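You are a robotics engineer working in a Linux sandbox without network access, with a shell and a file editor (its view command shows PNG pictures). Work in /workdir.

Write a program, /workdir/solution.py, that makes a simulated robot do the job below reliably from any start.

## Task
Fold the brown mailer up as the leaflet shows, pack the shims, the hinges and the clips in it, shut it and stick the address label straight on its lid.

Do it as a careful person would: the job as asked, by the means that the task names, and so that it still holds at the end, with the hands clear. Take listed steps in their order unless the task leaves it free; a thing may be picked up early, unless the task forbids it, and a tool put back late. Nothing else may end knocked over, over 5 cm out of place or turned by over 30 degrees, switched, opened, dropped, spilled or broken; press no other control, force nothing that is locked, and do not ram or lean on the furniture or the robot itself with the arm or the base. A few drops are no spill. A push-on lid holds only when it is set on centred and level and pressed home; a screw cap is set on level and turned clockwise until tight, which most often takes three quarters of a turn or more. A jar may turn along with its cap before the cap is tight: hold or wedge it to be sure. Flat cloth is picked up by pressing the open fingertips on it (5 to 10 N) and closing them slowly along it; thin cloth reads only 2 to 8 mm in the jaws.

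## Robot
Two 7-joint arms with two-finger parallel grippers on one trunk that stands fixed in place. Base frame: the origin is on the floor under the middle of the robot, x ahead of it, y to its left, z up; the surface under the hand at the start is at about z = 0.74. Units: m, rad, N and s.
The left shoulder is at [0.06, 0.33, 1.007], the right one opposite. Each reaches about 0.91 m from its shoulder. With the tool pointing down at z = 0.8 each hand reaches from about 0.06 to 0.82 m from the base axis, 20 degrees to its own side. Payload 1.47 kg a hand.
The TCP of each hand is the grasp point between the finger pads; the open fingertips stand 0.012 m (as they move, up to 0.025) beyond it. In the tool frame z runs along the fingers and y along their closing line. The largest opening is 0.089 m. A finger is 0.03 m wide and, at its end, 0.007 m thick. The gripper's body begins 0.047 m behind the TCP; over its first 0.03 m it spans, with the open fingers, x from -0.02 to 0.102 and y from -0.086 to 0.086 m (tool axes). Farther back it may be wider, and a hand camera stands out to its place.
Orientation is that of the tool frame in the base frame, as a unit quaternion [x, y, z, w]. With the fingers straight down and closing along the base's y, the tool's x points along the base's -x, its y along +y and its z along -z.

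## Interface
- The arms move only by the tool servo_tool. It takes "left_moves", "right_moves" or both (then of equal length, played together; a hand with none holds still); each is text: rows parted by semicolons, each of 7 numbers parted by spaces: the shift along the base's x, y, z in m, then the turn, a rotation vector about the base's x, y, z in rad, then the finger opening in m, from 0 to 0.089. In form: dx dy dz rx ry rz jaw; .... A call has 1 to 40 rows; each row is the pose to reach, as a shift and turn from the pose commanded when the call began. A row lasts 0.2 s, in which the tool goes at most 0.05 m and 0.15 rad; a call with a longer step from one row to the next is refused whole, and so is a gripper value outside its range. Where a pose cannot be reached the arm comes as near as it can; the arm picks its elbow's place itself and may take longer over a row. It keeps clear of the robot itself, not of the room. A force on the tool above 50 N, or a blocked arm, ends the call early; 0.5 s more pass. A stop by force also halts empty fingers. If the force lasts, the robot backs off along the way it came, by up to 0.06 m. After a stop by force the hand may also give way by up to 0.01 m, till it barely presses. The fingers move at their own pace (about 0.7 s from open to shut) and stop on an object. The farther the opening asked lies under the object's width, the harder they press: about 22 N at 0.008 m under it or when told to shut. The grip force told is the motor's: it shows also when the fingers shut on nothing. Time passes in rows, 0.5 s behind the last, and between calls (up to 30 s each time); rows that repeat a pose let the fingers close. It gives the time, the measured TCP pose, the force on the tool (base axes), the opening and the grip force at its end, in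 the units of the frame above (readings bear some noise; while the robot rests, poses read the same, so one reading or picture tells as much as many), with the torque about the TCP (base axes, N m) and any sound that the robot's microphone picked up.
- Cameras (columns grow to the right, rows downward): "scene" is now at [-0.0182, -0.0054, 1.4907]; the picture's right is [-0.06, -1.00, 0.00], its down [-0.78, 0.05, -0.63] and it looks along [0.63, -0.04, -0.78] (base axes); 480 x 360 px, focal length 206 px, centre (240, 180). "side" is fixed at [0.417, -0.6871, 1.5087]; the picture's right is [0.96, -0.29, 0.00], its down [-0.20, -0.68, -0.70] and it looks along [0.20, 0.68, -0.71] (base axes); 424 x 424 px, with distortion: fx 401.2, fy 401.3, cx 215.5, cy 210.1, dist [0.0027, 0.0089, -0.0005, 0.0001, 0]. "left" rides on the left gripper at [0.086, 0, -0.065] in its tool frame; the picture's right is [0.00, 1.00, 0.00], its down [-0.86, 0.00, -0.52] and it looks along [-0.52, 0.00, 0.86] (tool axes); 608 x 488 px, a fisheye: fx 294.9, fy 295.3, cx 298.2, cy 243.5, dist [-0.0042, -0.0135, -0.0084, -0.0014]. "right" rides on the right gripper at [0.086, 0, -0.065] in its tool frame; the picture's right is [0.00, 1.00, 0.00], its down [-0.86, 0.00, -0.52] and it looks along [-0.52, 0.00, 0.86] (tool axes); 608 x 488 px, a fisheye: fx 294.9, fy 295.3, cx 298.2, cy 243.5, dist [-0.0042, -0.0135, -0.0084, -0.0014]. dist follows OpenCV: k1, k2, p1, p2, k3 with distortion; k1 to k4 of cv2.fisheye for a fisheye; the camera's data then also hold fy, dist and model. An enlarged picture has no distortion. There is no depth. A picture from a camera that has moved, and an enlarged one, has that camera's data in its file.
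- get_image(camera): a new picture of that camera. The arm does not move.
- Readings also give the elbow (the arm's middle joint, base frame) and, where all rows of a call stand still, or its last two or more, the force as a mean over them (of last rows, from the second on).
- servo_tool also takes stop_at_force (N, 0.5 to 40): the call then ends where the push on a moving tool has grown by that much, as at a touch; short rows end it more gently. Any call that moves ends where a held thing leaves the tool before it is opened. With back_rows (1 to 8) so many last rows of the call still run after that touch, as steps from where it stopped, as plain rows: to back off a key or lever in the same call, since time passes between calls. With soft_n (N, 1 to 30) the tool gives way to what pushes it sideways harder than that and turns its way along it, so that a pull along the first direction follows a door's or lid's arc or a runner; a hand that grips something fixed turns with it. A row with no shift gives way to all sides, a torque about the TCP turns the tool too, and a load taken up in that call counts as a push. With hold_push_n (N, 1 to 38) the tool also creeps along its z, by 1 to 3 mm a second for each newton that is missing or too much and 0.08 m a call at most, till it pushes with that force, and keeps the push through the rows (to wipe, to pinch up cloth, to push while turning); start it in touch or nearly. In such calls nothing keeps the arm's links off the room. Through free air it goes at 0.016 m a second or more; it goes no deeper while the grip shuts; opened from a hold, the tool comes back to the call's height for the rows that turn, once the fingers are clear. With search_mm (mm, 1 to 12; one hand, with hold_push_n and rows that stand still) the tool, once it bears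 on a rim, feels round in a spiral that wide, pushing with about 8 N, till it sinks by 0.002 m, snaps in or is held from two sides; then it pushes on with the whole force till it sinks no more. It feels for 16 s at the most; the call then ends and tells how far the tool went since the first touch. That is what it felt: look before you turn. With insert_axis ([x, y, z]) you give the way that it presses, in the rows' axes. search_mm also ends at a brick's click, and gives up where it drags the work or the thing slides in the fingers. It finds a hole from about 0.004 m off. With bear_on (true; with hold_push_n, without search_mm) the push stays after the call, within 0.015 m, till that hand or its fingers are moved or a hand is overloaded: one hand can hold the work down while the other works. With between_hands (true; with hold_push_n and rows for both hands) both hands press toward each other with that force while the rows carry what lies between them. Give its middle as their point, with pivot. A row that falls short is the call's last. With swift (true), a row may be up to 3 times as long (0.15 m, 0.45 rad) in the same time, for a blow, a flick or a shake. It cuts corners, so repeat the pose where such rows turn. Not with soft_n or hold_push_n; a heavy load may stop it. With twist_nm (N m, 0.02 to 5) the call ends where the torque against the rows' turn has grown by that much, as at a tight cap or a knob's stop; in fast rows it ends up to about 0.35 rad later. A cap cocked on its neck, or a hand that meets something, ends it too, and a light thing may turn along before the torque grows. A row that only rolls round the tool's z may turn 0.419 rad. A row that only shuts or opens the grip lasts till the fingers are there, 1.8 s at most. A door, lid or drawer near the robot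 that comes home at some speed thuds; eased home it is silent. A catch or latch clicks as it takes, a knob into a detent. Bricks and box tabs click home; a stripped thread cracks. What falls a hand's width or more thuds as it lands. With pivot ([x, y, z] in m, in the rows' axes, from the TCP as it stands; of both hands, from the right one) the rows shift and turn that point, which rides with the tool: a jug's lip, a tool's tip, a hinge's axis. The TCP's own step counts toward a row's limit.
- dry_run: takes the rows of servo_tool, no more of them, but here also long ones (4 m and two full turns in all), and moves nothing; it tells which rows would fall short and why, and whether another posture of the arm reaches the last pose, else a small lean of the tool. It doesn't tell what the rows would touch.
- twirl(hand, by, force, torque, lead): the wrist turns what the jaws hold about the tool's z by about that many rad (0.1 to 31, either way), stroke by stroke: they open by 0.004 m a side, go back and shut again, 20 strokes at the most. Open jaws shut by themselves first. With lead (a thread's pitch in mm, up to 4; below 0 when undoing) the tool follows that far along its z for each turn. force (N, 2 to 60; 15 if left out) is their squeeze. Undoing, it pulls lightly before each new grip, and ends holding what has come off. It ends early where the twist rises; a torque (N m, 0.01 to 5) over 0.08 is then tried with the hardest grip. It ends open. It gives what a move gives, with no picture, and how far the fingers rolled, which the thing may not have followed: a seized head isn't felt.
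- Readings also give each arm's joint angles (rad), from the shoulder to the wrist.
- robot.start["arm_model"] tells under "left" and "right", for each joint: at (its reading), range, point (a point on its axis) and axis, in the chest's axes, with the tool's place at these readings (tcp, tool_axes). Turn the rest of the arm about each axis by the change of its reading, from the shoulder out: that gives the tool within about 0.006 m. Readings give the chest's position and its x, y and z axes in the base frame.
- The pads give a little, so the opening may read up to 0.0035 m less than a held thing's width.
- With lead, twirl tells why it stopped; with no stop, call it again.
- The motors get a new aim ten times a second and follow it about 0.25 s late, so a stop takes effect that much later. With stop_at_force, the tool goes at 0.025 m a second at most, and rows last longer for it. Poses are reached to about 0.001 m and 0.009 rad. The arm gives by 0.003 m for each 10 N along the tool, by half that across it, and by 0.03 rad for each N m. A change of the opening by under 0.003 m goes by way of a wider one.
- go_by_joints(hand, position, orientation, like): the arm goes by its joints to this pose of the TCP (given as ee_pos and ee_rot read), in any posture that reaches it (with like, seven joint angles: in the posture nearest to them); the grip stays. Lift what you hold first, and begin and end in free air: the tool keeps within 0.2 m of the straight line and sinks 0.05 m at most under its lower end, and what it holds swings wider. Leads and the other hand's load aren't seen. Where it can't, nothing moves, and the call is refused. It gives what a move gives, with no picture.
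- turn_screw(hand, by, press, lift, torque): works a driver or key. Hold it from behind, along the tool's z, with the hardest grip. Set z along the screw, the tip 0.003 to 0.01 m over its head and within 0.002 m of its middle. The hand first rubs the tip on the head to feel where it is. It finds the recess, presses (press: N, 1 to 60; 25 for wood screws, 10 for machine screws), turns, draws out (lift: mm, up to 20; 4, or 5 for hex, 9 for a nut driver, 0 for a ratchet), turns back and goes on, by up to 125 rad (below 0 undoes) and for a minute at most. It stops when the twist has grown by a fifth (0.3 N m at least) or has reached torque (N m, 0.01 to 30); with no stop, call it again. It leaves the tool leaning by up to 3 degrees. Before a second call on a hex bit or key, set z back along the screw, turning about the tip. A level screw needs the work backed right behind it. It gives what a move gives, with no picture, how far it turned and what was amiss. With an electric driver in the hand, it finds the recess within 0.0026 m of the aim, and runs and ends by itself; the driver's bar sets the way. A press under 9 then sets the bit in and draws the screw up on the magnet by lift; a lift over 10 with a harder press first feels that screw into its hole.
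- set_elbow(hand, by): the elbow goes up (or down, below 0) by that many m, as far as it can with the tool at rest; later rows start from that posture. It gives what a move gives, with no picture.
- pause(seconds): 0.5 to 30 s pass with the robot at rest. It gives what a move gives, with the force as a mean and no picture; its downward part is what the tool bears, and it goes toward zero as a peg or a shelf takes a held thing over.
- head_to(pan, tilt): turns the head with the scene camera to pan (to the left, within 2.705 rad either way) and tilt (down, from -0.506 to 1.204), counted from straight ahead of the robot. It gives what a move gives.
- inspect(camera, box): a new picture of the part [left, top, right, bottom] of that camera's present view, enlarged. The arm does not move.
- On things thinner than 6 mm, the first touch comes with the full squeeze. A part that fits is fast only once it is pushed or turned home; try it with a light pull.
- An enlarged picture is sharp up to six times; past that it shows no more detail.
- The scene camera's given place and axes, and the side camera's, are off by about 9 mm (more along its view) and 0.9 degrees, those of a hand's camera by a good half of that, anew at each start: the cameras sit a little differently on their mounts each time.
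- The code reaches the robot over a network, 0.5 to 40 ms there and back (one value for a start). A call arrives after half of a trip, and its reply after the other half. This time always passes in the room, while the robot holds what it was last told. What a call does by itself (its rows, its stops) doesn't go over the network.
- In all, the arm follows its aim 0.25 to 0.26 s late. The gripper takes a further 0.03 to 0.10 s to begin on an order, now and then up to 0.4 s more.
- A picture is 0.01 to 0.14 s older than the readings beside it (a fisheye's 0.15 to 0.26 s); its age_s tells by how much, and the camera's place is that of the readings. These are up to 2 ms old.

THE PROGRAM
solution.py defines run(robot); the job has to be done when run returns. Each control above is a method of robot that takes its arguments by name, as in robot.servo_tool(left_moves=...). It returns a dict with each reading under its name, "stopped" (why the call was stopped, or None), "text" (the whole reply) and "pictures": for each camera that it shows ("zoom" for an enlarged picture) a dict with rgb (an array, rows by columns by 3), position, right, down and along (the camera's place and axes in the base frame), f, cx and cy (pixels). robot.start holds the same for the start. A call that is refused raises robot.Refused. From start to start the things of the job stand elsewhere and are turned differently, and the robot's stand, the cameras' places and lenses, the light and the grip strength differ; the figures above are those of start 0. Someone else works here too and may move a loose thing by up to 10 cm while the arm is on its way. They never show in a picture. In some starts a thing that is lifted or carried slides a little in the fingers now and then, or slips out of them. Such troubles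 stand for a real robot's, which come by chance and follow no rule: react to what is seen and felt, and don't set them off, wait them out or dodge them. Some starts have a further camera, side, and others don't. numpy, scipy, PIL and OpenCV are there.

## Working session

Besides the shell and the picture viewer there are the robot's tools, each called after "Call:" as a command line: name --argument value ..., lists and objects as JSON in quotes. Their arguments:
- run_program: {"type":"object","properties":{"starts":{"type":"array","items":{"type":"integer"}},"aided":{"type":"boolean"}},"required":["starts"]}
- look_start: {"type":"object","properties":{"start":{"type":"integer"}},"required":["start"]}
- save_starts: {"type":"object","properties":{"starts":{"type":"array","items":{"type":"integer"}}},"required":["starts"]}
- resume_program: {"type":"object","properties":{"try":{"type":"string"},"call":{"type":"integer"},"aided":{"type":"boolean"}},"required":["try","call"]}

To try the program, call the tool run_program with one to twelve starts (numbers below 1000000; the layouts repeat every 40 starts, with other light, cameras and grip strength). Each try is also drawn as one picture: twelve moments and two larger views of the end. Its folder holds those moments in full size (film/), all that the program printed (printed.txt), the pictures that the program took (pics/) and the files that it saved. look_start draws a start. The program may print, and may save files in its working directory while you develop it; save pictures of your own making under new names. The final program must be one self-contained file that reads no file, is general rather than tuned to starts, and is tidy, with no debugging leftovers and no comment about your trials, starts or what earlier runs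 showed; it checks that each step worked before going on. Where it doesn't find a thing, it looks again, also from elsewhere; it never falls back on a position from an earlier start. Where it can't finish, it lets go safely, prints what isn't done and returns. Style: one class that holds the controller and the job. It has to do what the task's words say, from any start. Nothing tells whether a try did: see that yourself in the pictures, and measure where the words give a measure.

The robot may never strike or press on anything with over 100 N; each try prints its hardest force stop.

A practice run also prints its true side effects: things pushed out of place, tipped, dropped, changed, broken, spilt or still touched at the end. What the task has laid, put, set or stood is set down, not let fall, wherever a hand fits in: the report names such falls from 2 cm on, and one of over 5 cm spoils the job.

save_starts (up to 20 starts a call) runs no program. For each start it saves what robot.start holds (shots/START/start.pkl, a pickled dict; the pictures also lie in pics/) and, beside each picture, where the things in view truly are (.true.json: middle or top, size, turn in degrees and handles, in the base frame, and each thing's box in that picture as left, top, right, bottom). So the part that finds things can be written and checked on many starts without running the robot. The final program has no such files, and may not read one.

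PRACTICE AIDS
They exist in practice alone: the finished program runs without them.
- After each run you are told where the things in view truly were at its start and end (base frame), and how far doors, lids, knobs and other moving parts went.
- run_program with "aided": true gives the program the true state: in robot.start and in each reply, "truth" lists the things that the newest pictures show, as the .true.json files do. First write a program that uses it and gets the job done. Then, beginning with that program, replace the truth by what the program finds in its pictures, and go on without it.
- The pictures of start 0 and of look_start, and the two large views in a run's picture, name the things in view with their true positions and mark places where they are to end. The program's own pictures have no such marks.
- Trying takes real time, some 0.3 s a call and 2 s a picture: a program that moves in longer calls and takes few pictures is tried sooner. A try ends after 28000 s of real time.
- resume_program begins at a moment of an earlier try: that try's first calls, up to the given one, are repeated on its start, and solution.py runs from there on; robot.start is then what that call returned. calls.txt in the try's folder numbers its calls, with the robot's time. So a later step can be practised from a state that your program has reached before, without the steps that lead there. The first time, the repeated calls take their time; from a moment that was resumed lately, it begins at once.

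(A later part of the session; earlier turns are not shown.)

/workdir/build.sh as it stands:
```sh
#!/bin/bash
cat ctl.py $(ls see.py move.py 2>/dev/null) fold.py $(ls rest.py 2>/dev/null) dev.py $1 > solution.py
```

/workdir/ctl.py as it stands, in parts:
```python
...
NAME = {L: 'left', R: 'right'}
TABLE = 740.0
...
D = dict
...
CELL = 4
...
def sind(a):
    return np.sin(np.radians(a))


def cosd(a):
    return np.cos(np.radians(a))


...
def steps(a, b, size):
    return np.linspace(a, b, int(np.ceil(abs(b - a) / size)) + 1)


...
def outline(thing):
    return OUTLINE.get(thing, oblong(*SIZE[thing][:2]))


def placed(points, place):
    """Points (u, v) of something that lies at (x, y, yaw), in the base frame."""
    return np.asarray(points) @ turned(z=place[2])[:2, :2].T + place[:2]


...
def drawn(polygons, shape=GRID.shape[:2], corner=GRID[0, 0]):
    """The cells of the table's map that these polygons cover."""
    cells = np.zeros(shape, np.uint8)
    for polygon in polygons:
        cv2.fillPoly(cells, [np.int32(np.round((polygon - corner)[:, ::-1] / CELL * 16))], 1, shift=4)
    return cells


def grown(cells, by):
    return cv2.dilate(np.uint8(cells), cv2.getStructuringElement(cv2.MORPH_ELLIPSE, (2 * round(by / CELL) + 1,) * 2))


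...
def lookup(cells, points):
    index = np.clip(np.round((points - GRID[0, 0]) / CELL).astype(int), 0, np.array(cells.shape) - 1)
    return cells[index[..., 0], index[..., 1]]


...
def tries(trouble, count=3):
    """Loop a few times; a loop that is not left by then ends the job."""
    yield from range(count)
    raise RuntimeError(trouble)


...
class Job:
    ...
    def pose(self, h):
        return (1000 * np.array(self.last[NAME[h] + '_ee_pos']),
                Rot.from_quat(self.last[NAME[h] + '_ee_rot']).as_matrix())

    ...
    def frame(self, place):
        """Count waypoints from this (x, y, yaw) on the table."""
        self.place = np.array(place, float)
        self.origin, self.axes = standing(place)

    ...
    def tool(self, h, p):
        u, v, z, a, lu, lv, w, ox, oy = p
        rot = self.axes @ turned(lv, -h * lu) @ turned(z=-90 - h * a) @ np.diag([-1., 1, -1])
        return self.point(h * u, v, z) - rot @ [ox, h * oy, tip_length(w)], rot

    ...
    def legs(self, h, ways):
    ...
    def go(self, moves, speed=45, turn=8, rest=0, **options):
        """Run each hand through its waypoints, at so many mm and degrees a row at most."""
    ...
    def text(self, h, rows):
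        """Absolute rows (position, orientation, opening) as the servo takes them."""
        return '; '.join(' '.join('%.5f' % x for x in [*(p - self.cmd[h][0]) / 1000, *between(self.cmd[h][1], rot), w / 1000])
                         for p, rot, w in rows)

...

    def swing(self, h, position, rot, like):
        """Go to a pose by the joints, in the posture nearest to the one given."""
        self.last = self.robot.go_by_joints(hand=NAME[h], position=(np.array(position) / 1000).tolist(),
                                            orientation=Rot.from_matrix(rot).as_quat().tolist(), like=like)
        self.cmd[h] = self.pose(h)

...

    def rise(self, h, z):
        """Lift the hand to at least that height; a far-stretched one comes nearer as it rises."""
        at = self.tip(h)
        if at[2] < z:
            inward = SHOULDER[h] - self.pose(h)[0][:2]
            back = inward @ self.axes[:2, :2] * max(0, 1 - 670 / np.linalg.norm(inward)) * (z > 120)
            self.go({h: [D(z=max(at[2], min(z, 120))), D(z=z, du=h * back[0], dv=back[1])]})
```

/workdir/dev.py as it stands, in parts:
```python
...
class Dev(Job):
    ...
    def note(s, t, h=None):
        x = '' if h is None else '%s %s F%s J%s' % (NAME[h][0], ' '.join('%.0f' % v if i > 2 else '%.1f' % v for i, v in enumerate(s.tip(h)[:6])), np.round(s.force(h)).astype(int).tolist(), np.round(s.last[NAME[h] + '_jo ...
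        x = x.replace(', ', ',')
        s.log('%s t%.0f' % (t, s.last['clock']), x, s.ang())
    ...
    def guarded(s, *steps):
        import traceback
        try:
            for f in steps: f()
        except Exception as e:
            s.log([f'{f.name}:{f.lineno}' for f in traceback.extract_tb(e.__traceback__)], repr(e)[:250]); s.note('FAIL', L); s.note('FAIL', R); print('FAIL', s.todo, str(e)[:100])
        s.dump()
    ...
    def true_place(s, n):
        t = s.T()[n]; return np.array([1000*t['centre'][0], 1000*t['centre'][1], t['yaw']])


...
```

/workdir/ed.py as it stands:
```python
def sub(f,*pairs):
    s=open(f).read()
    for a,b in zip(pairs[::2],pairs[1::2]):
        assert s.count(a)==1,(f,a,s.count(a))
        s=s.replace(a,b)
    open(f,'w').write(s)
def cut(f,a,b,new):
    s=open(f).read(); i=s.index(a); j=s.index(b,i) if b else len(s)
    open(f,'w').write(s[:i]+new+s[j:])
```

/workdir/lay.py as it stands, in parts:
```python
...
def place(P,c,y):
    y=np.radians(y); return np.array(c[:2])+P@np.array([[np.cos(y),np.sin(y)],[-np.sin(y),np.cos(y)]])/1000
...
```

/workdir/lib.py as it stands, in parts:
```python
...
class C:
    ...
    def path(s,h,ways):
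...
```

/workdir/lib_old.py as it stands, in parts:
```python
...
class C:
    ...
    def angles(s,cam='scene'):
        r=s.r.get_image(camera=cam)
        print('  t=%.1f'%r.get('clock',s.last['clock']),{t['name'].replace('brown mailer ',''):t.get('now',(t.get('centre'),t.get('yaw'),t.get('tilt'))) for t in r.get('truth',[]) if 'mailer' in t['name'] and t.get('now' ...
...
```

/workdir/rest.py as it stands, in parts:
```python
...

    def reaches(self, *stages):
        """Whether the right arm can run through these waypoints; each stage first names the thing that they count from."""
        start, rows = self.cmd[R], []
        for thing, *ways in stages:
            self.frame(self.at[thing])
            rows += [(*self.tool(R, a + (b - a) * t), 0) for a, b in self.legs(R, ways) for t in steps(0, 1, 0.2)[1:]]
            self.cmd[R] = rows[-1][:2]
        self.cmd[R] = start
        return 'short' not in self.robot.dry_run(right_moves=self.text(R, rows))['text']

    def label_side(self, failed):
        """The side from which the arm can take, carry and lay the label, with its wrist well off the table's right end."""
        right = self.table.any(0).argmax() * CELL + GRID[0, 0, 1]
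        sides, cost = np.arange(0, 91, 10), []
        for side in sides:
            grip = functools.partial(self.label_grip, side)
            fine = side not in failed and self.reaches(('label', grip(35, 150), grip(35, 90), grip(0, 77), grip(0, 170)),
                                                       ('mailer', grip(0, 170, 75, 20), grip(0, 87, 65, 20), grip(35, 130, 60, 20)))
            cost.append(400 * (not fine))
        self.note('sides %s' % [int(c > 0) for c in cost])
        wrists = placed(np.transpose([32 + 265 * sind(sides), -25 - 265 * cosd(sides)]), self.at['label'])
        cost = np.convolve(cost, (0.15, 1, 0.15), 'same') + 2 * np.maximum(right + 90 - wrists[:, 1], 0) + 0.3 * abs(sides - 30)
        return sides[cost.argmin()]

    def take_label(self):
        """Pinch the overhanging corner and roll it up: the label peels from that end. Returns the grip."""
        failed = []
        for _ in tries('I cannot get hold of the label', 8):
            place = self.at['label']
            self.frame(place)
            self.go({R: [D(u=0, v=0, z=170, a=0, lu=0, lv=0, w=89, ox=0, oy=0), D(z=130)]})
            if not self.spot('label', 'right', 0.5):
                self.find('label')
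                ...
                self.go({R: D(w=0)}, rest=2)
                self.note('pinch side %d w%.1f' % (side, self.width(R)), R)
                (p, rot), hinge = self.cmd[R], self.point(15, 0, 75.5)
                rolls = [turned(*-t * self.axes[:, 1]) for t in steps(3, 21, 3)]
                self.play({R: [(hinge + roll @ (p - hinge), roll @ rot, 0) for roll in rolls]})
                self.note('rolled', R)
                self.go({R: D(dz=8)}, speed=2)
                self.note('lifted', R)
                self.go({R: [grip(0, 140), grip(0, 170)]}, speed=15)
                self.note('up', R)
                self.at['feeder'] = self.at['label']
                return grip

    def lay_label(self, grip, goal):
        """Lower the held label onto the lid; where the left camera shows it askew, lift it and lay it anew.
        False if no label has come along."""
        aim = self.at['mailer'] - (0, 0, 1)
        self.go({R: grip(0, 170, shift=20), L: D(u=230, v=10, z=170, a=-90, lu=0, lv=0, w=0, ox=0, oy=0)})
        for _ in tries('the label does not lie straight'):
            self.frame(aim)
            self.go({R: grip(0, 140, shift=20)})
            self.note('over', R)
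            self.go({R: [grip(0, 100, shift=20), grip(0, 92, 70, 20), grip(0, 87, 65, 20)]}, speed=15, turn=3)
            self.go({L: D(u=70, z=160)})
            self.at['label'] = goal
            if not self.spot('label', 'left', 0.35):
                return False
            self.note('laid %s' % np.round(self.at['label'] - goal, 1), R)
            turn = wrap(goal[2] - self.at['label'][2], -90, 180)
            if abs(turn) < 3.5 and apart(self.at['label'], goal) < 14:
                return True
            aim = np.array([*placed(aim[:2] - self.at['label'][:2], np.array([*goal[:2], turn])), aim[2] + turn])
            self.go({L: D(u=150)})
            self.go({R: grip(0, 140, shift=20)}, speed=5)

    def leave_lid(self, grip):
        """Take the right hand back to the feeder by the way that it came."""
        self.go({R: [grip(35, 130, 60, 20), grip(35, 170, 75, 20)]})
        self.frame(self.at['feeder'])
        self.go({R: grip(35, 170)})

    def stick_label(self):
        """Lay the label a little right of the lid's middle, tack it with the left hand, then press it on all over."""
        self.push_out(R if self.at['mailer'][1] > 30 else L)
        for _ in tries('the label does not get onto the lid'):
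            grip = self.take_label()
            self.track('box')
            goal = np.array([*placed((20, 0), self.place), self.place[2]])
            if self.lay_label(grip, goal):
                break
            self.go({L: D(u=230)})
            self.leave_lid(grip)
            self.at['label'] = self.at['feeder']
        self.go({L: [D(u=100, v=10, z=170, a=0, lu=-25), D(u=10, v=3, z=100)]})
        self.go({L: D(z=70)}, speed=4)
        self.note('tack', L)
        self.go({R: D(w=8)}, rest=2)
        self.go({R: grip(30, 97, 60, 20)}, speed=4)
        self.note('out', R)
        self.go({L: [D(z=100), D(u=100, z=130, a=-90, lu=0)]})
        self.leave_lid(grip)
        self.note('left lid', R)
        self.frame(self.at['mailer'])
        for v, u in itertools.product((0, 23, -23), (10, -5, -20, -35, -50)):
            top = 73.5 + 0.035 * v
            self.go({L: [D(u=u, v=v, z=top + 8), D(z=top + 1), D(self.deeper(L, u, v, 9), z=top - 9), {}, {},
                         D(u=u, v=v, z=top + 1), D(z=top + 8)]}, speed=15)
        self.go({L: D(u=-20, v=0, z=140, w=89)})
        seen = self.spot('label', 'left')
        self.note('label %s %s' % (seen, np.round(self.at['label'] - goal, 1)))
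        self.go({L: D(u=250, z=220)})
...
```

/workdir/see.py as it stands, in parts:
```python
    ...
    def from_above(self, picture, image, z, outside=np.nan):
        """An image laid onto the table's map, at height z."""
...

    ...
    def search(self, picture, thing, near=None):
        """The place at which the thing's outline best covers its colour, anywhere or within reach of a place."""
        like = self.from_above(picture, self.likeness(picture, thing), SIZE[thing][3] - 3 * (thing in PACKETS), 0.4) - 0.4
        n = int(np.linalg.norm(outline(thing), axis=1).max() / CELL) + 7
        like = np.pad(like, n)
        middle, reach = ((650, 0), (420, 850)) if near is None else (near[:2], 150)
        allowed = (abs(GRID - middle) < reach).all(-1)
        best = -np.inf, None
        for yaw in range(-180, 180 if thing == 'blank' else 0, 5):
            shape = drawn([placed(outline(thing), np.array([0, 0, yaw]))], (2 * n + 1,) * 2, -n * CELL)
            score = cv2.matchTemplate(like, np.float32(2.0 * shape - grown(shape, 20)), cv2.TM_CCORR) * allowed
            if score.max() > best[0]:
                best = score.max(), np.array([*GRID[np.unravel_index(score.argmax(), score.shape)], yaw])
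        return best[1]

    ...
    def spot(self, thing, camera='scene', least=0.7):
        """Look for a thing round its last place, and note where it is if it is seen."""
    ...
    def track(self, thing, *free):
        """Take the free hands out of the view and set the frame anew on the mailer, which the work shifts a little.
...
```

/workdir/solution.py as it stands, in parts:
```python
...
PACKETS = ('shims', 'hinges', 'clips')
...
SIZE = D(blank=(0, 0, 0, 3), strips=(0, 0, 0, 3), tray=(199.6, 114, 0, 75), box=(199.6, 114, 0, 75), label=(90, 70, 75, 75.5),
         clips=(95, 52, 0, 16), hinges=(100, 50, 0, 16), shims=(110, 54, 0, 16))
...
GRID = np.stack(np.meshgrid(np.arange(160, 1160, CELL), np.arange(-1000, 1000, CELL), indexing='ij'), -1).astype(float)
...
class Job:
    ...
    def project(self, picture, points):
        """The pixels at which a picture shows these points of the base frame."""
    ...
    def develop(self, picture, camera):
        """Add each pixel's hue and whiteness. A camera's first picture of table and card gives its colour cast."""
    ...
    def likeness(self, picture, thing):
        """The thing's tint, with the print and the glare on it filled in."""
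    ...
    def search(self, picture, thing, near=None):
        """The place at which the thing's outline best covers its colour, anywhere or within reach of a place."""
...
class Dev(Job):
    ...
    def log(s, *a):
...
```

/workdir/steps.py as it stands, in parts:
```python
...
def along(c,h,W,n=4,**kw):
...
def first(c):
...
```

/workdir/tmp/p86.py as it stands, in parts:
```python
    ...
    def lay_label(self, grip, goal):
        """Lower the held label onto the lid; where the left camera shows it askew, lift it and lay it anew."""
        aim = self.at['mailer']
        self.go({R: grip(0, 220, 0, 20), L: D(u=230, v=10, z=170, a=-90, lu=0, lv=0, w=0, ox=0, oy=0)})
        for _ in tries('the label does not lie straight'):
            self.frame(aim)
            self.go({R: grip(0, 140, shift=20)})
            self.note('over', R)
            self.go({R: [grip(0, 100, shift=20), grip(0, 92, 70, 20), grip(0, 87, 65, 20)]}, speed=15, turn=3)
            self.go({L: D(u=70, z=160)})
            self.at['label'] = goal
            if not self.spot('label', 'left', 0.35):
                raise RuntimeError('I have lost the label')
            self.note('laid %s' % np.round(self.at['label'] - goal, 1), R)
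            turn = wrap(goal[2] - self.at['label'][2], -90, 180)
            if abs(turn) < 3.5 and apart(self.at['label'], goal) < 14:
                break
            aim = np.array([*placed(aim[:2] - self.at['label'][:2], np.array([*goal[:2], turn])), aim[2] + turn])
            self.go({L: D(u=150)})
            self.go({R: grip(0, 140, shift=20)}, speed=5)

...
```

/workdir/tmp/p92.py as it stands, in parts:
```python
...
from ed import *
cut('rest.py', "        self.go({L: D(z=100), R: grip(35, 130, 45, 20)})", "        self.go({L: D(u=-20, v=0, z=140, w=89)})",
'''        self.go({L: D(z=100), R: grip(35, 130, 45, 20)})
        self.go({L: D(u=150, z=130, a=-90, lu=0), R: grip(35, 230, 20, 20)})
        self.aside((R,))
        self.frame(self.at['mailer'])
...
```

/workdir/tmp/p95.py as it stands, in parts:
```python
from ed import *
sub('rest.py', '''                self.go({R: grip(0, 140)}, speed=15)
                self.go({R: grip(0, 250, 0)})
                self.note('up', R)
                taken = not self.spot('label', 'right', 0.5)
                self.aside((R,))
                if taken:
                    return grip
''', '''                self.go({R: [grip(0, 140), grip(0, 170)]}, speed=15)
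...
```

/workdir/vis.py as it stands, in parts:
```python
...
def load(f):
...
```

```bash
cd /workdir && python3 - <<'E'
import pickle
d = pickle.load(open('shots/0/start.pkl','rb'))
print([k for k in d]); print(d['arm_model']['right'])
E
grep -h "go_by" runs/098_*/calls.txt runs/100_*/calls.txt | cut -d' ' -f4- | sort | uniq -c; grep -hE "^laid" runs/098*/log.txt runs/096*/log.txt runs/090*/log.txt | grep -oE ' r [-0-9. ]+ F.*J\[[^]]*\]' | awk '{print $5, $9}' | sort | tr '\n' ';'; ls runs/100_start80/pics
```

```text
['stopped', 'text', 'clock', 'left_ee_pos', 'left_ee_rot', 'left_ft_force', 'left_moment', 'left_gripper_width', 'left_gripper_force', 'left_joint angles', 'left_elbow', 'right_ee_pos', 'right_ee_rot', 'right_ft_force', 'right_moment', 'right_gripper_width', 'right_gripper_force', 'right_joint angles', 'right_elbow', 'chest position', 'chest axes', 'head pan, tilt', 'pictures', 'arm_model']
{'at': [1.45438, -0.32725, -0.8861, 2.08357, -0.26302, 1.27915, -2.46947], 'range': [[-3.05433, 3.05433], [-2.02458, 2.05949], [-3.05433, 3.05433], [-0.05236, 3.15905], [-3.05433, 3.05433], [-1.65806, 3.10669], [-3.05433, 3.05433]], 'point': [[0.06, -0.33, 0.0], [0.06, -0.33, 0.0], [0.0491, -0.4236, 0.2774], [0.0931, -0.3971, 0.2881], [0.3791, -0.1951, 0.2614], [0.3791, -0.1951, 0.2614], [0.4386, -0.1477, 0.1644]], 'axis': [[0.0, 0.0, 1.0], [-0.9932, 0.1162, 0.0], [-0.0373, -0.3193, 0.9469], [-0.543, 0.8019, 0.249], [0.7493, 0.5966, -0.2874], [-0.6229, 0.7823, 0.0], [0.0, 0.0001, -1.0]], 'slides': [False, False, False, False, False, False, False], 'tcp': [0.4386, -0.1477, 0.0146], 'tool_axes': [[-1.0, -0.0004, 0.0], [-0.0004, 1.0, 0.0001], [0.0, 0.0001, -1.0]]}
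    289 go_by_joints
20 J[2.0,0.8,-1.1];20 J[2.0,0.8,-1.1];30 J[1.8,0.5,-1.1];40 J[2.7,0.7,-1.4];40 J[2.7,0.7,-1.4];60 J[-0.0,-1.0,1.0];60 J[0.1,-1.1,2.0];60 J[0.1,-1.1,2.0];60 J[0.1,-1.1,2.1];60 J[0.1,-1.1,2.1];60 J[0.1,-1.3,1.4];70 J[0.3,-0.9,2.1];70 J[0.4,-0.9,2.0];70 J[0.4,-0.9,2.2];80 J[-0.0,-0.9,2.6];80 J[0.2,-0.9,2.0];80 J[0.2,-0.9,2.1];90 J[0.4,-0.7,2.3];90 J[0.8,-0.2,2.3];90 J[0.8,-0.3,2.3];90 J[0.9,-0.2,2.3];90 J[1.0,-0.2,2.2];000_left.json
000_left.png
000_right.json
000_right.png
000_scene.json
000_scene.png
000_side.json
000_side.png
006_scene.json
006_scene.png
007_zoom.json
007_zoom.png
008_zoom.json
008_zoom.png
012_left.json
012_left.png
014_right.json
014_right.png
018_left.json
018_left.png
020_right.json
020_right.png
024_left.json
024_left.png
026_right.json
026_right.png
031_scene.json
031_scene.png
032_zoom.json
032_zoom.png
033_zoom.json
033_zoom.png
034_zoom.json
034_zoom.png
035_zoom.json
035_zoom.png
039_scene.json
039_scene.png
040_zoom.json
040_zoom.png
044_scene.json
044_scene.png
045_zoom.json
045_zoom.png
```

```bash
cd /workdir && cat > tmp/v80.py <<'E'
import pickle, sys, numpy as np, cv2
sys.path.insert(0, '.')
from solution import *
k = pickle.load(open('runs/100_start80/kept.pkl', 'rb'))
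s = Job.__new__(Job); s.mount = k['mount']; s.grey = k['grey']
import json
def load(n):
    p = json.load(open('runs/100_start80/pics/%s.json' % n)); p['rgb'] = cv2.imread('runs/100_start80/pics/%s.png' % n)[..., ::-1].copy()
    return s.develop(p, 'scene')
z = load('035_zoom'); v = load('031_scene')
print(z['rgb'].shape, s.grey)
t = s.likeness(z, 'hinges'); tv = s.likeness(v, 'hinges')
a = np.hstack([cv2.resize(z['rgb'], (480, 360)), cv2.resize(np.uint8(np.dstack([t] * 3) * 255), (480, 360))])
b = np.hstack([v['rgb'], np.uint8(np.dstack([tv] * 3) * 255)])
cv2.imwrite('tmp/v80.png', np.vstack([a, b])[..., ::-1])
px = s.project(z, np.array([754, 154, 756.]))
print(px, s.search(v, 'hinges'), s.search(z, 'hinges', np.array([754, 154, -61.])))
E
python3 tmp/v80.py
```

```text
(360, 480, 3) {'scene': array([5.1390514, 5.175171 , 5.206518 ], dtype=float32), 'left': array([5.1466675, 5.224099 , 5.258544 ], dtype=float32), 'right': array([5.1865635, 5.23409  , 5.2494516], dtype=float32)}
[434.24864064 106.81286264] [640. 328. -75.] [752. 156. -50.]
```

View /workdir/tmp/v80.png

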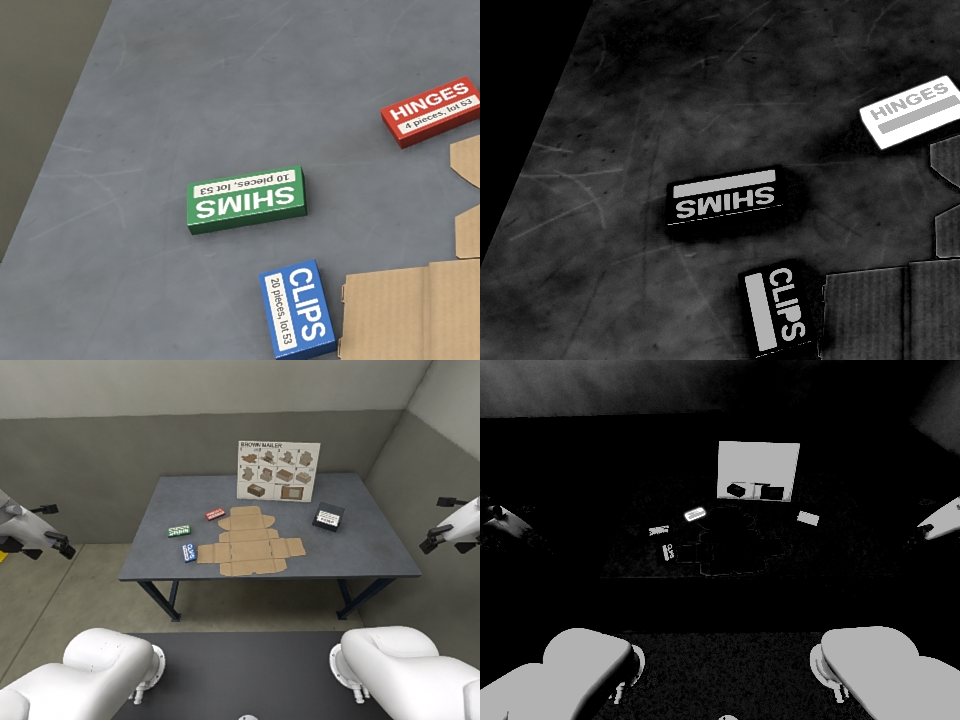

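```bash
cd /workdir && cat >> tmp/v80.py <<'E'
like = s.from_above(v, s.likeness(v, 'hinges'), 13, 0.4) - 0.4
n = 21; L2 = np.pad(like, n)
for yaw in (-75, -60):
    shape = drawn([placed(outline('hinges'), np.array([0, 0, yaw]))], (2 * n + 1,) * 2, -n * CELL)
    score = cv2.matchTemplate(L2, np.float32(2.0 * shape - grown(shape, 20)), cv2.TM_CCORR)
    print(yaw, lookup(score, np.array([[752., 156], [640, 328]])), shape.sum())
crop = lambda im: cv2.resize(im[135:205, 150:260], None, fx=6, fy=6, interpolation=cv2.INTER_NEAREST)
top = np.uint8(np.clip(like + 0.4, 0, 1) * 255)[60:200, 250:360][::-1, ::-1]
cv2.imwrite('tmp/v80.png', np.hstack([crop(v['rgb'])[..., ::-1], crop(np.uint8(np.dstack([tv] * 3) * 255)), cv2.resize(np.dstack([top] * 3), None, fx=3, fy=3)]))
E
python3 tmp/v80.py
```

```text
(360, 480, 3) {'scene': array([5.1390514, 5.175171 , 5.206518 ], dtype=float32), 'left': array([5.1466675, 5.224099 , 5.258544 ], dtype=float32), 'right': array([5.1865635, 5.23409  , 5.2494516], dtype=float32)}
[434.24864064 106.81286264] [640. 328. -75.] [752. 156. -50.]
-75 [176.50847 213.52782] 349
-60 [197.00577 188.13075] 354
```

View /workdir/tmp/v80.png

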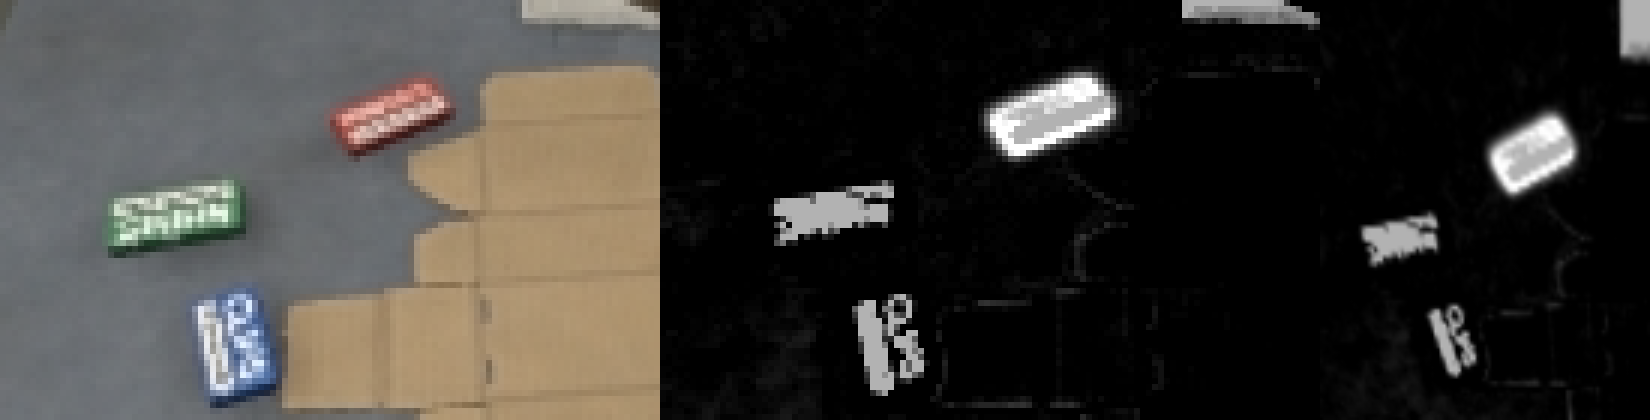

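```bash
cd /workdir && cat > tmp/margin.py <<'E'
import pickle, sys, numpy as np, cv2, glob, json, os
sys.path.insert(0, '.')
from solution import *
from multiprocessing import Pool
def one(d):
    try: k = pickle.load(open(d + '/kept.pkl', 'rb'))
    except Exception: return
    if not os.path.exists(d + '/pics/006_scene.png') or not os.path.exists(d + '/log.txt'): return
    s = Job.__new__(Job); s.mount = k['mount']; s.grey = k['grey']
    p = json.load(open(d + '/pics/006_scene.json')); p['rgb'] = cv2.imread(d + '/pics/006_scene.png')[..., ::-1].copy()
    v = s.develop(p, 'scene'); log = open(d + '/log.txt').read(); out = []
    for thing in (*PACKETS, 'label'):
        m = re.search(r'see %s [\d.]+ (\[[^]]*\]) err' % thing, log)
        if not m: continue
        true = np.array(eval(m.group(1)))
        z = SIZE[thing][3] - 3 * (thing in PACKETS)
        like = np.pad(s.from_above(v, s.likeness(v, thing), z, 0.4) - 0.4, 22)
        tint = np.pad(s.from_above(v, s.tint(v, thing), z, 0), 22)
        allowed = (abs(GRID - (650, 0)) < (420, 850)).all(-1); near = np.linalg.norm(GRID - true[:2], axis=-1) < 60
        A = []; B = []
        for yaw in range(-180, 0, 15):
            shape = drawn([placed(outline(thing), np.array([0, 0, yaw]))], (45, 45), -22 * CELL)
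            A.append(cv2.matchTemplate(like, np.float32(2.0 * shape - grown(shape, 20)), cv2.TM_CCORR))
            B.append(A[-1] + cv2.matchTemplate(tint, np.float32(shape), cv2.TM_CCORR))
        A = np.max(A, 0); B = np.max(B, 0)
        out.append((thing, d[5:], A[near].max() / A[allowed & ~near].max(), B[near].max() / B[allowed & ~near].max()))
    return out
ds = {}
for d in sorted(glob.glob('runs/0[89]*') + glob.glob('runs/1*')):
    if os.path.exists(d + '/pics/006_scene.png') and os.path.exists(d + '/kept.pkl'): ds[d.split('start')[1]] = d
r = [x for o in Pool(4).map(one, list(ds.values())) if o for x in o]
for thing in (*PACKETS, 'label'):
    q = [x for x in r if x[0] == thing]
    print(thing, len(q), 'old', np.sort([x[2] for x in q])[:6].round(2), 'new', np.sort([x[3] for x in q])[:6].round(2), min(q, key=lambda x: x[3])[1])
E
time python3 tmp/margin.py
```

```text
shims 36 old [1.16 1.17 1.19 1.22 1.24 1.26] new [1.65 1.71 1.84 1.9  1.92 1.94] 087_start44
hinges 36 old [0.94 1.04 1.05 1.05 1.07 1.1 ] new [1.79 1.8  1.87 1.87 1.89 1.92] 100_start68
clips 35 old [1.09 1.09 1.1  1.14 1.16 1.18] new [1.36 1.37 1.46 1.48 1.57 1.58] 083_start41
label 37 old [1.68 1.71 1.73 1.78 1.78 1.79] new [1.23 1.23 1.3  1.31 1.32 1.33] 090_start48
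real	0m4.560s
user	0m7.933s
sys	0m0.822s
```

```bash
cd /workdir && cat > tmp/p96.py <<'E'
from ed import *
sub('see.py', '''        like = self.from_above(picture, self.likeness(picture, thing), SIZE[thing][3] - 3 * (thing in PACKETS), 0.4) - 0.4
        n = int(np.linalg.norm(outline(thing), axis=1).max() / CELL) + 7
        like = np.pad(like, n)
''', '''        n = int(np.linalg.norm(outline(thing), axis=1).max() / CELL) + 7
        z = SIZE[thing][3] - 3 * (thing in PACKETS)
        like = np.pad(self.from_above(picture, self.likeness(picture, thing), z, 0.4) - 0.4, n)
        tint = np.pad(self.from_above(picture, self.tint(picture, thing), z, 0), n)
''', '''cv2.TM_CCORR) * allowed
''', '''cv2.TM_CCORR)
            if thing in PACKETS:
                score += cv2.matchTemplate(tint, np.float32(shape), cv2.TM_CCORR)
            score *= allowed
''')
cut('ctl.py', "    def swing(self, h, position, rot, like):", "    def rise(self, h, z):", '''    def forward(self, h, joints):
        """The tool's pose at these joint angles."""
        arm = self.robot.start['arm_model'][NAME[h]]
        tcp, rot = np.array(arm['tcp']), np.transpose(arm['tool_axes'])
        for angle, at, point, axis in reversed(list(zip(joints, arm['at'], arm['point'], arm['axis']))):
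            turn = Rot.from_rotvec((angle - at) * np.array(axis)).as_matrix()
            tcp, rot = point + turn @ (tcp - point), turn @ rot
        chest = np.transpose(self.last['chest axes'])
        return 1000 * (self.last['chest position'] + chest @ tcp), chest @ rot

    def swing(self, h, position, rot, like):
        """Go to a pose by the joints, in the posture nearest to the one given. False if the robot finds no way."""
        try:
            self.last = self.robot.go_by_joints(hand=NAME[h], position=(np.array(position) / 1000).tolist(),
                                                orientation=Rot.from_matrix(rot).as_quat().tolist(), like=list(map(float, like)))
        except self.robot.Refused as why:
            self.note('refused %s' % str(why)[:200], h)
            return False
        self.cmd[h] = self.pose(h)
        return True

    def aside(self, hands=(L, R), x=300):
        """Raise the hands and take them out of the scene camera's view, with the arms in their plain posture.
        An arm that cannot get there in one swing goes part of the way first."""
        self.frame((0, 0, -90))
        for h in hands:
            goal, plain = (x, -540 * h, 1050), np.array([-0.6 * h, 0, 0, 1.6, 0, 1.6, -0.6 * h])
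            if np.linalg.norm(self.pose(h)[0] - goal) > 25:
                self.rise(h, 230)
                for attempt in tries('an arm does not get out of the way', 6):
                    if self.swing(h, goal, np.diag([1., -1, -1]), plain):
                        break
                    now = np.array(self.last[NAME[h] + '_joint angles'])
                    part = now + (plain - now) * (0.3, 0.5, 0.2)[attempt % 3]
                    position, rot = self.forward(h, part)
                    self.swing(h, np.maximum(position, (-np.inf, -np.inf, TABLE + 230)), rot, part)

''')
cut('rest.py', "    def reaches(self, *stages):", "    def take_label(self):", '''    def label_side(self, failed):
        """The side from which the arm can both take and lay the label, with its wrist well off the table's right end."""
        def reaches(thing, *ways):
            self.frame(self.at[thing])
            rows = [(*self.tool(R, a + (b - a) * t), 0) for a, b in self.legs(R, ways) for t in steps(0, 1, 0.15)[1:]]
            return 'short' not in self.robot.dry_run(right_moves=self.text(R, rows))['text']
        right = self.table.any(0).argmax() * CELL + GRID[0, 0, 1]
        sides, cost = np.arange(0, 91, 10), []
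        for side in sides:
            grip = functools.partial(self.label_grip, side)
            fine = (side not in failed
                    and reaches('mailer', grip(0, 220, 0, 20), grip(0, 140, 75, 20), grip(0, 87, 65, 20), grip(35, 230, 20, 20))
                    and reaches('label', grip(35, 150), grip(35, 90), grip(0, 77), grip(0, 230)))
            cost.append(400 * (not fine))
        self.note('sides %s' % [int(c > 0) for c in cost])
        wrists = placed(np.transpose([32 + 265 * sind(sides), -25 - 265 * cosd(sides)]), self.at['label'])
        cost = np.convolve(cost, (0.15, 1, 0.15), 'same') + 2 * np.maximum(right + 90 - wrists[:, 1], 0) + 0.3 * abs(sides - 30)
        return sides[cost.argmin()]

''')
sub('rest.py', '''                self.go({R: [grip(0, 140), grip(0, 170)]}, speed=15)
                self.note('up', R)
                self.at['feeder'] = self.at['label']
                return grip
''', '''                self.go({R: grip(0, 140)}, speed=15)
                self.note('up', R)
                self.aside((R,))
                self.note('aside', R)
                if not self.spot('label'):
                    return grip
''', '''lift it and lay it anew.
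        False if no label has come along."""''', 'lift it and lay it anew."""',
"self.go({R: grip(0, 170, shift=20), L:", "self.go({R: grip(0, 220, 0, 20), L:",
"                return False\n            self.note('laid", "                raise RuntimeError('I have lost the label')\n            self.note('laid",
"< 14:\n                return True", "< 14:\n                break")
cut('rest.py', "    def leave_lid(self, grip):", "    def stick_label(self):", "")
cut('rest.py', "        for _ in tries('the label does not get onto the lid'):", "        self.go({L: [D(u=100, v=10, z=170, a=0", '''        grip = self.take_label()
        self.track('box')
        goal = np.array([*placed((20, 0), self.place), self.place[2]])
        self.lay_label(grip, goal)
''')
sub('rest.py', '''        self.go({L: [D(z=100), D(u=100, z=130, a=-90, lu=0)]})
        self.leave_lid(grip)
        self.note('left lid', R)
''', '''        self.go({L: D(z=100), R: grip(35, 130, 45, 20)})
        self.go({L: D(u=100, z=130, a=-90, lu=0), R: grip(35, 230, 20, 20)})
        self.aside((R,))
''')
E
PYTHONPATH=. python3 tmp/p96.py && python3 - <<'E'
import pickle
L = pickle.load(open('tmp/lay.pkl','rb'))
open('e6.py','w').write('''
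LAY = %r
def run(robot):
    s = Dev(robot); s.only = 1; s.view = {}
    t = s.true_place('address label')
    n = min(LAY, key=lambda n: np.linalg.norm(LAY[n][0][:2] - t[:2]))
    label, work, right = LAY[n]; work = np.array(work)
    s.table = np.uint8(GRID[..., 1] >= right); s.todo = ['label']
    s.at['label'] = t; s.at['mailer'] = np.array([*placed((0, 570 - work[0]), work), work[2] + (-7 if work[1] < 30 else 6)])
    s.spot = lambda thing, camera='scene', least=0: camera != 'scene'
    def f():
        s.log(np.round(s.forward(R, s.last['right_joint angles'])[0] - s.pose(R)[0], 1))
        s.aside()
        grip = s.take_label()
        s.frame(s.at['mailer'])
        goal = np.array([*placed((20, 0), s.place), s.place[2]])
        s.lay_label(grip, goal)
        s.log(np.round(s.last['right_joint angles'], 2), s.last['right_elbow'])
        s.go({R: grip(30, 97, 60, 20)}, speed=10)
        s.go({R: grip(35, 130, 45, 20)})
        s.go({R: grip(35, 230, 20, 20)})
        s.aside((R,))
        s.note('end', R)
    s.guarded(f)
''' % L)
E
./build.sh e6.py
```

```text
(no output)
```

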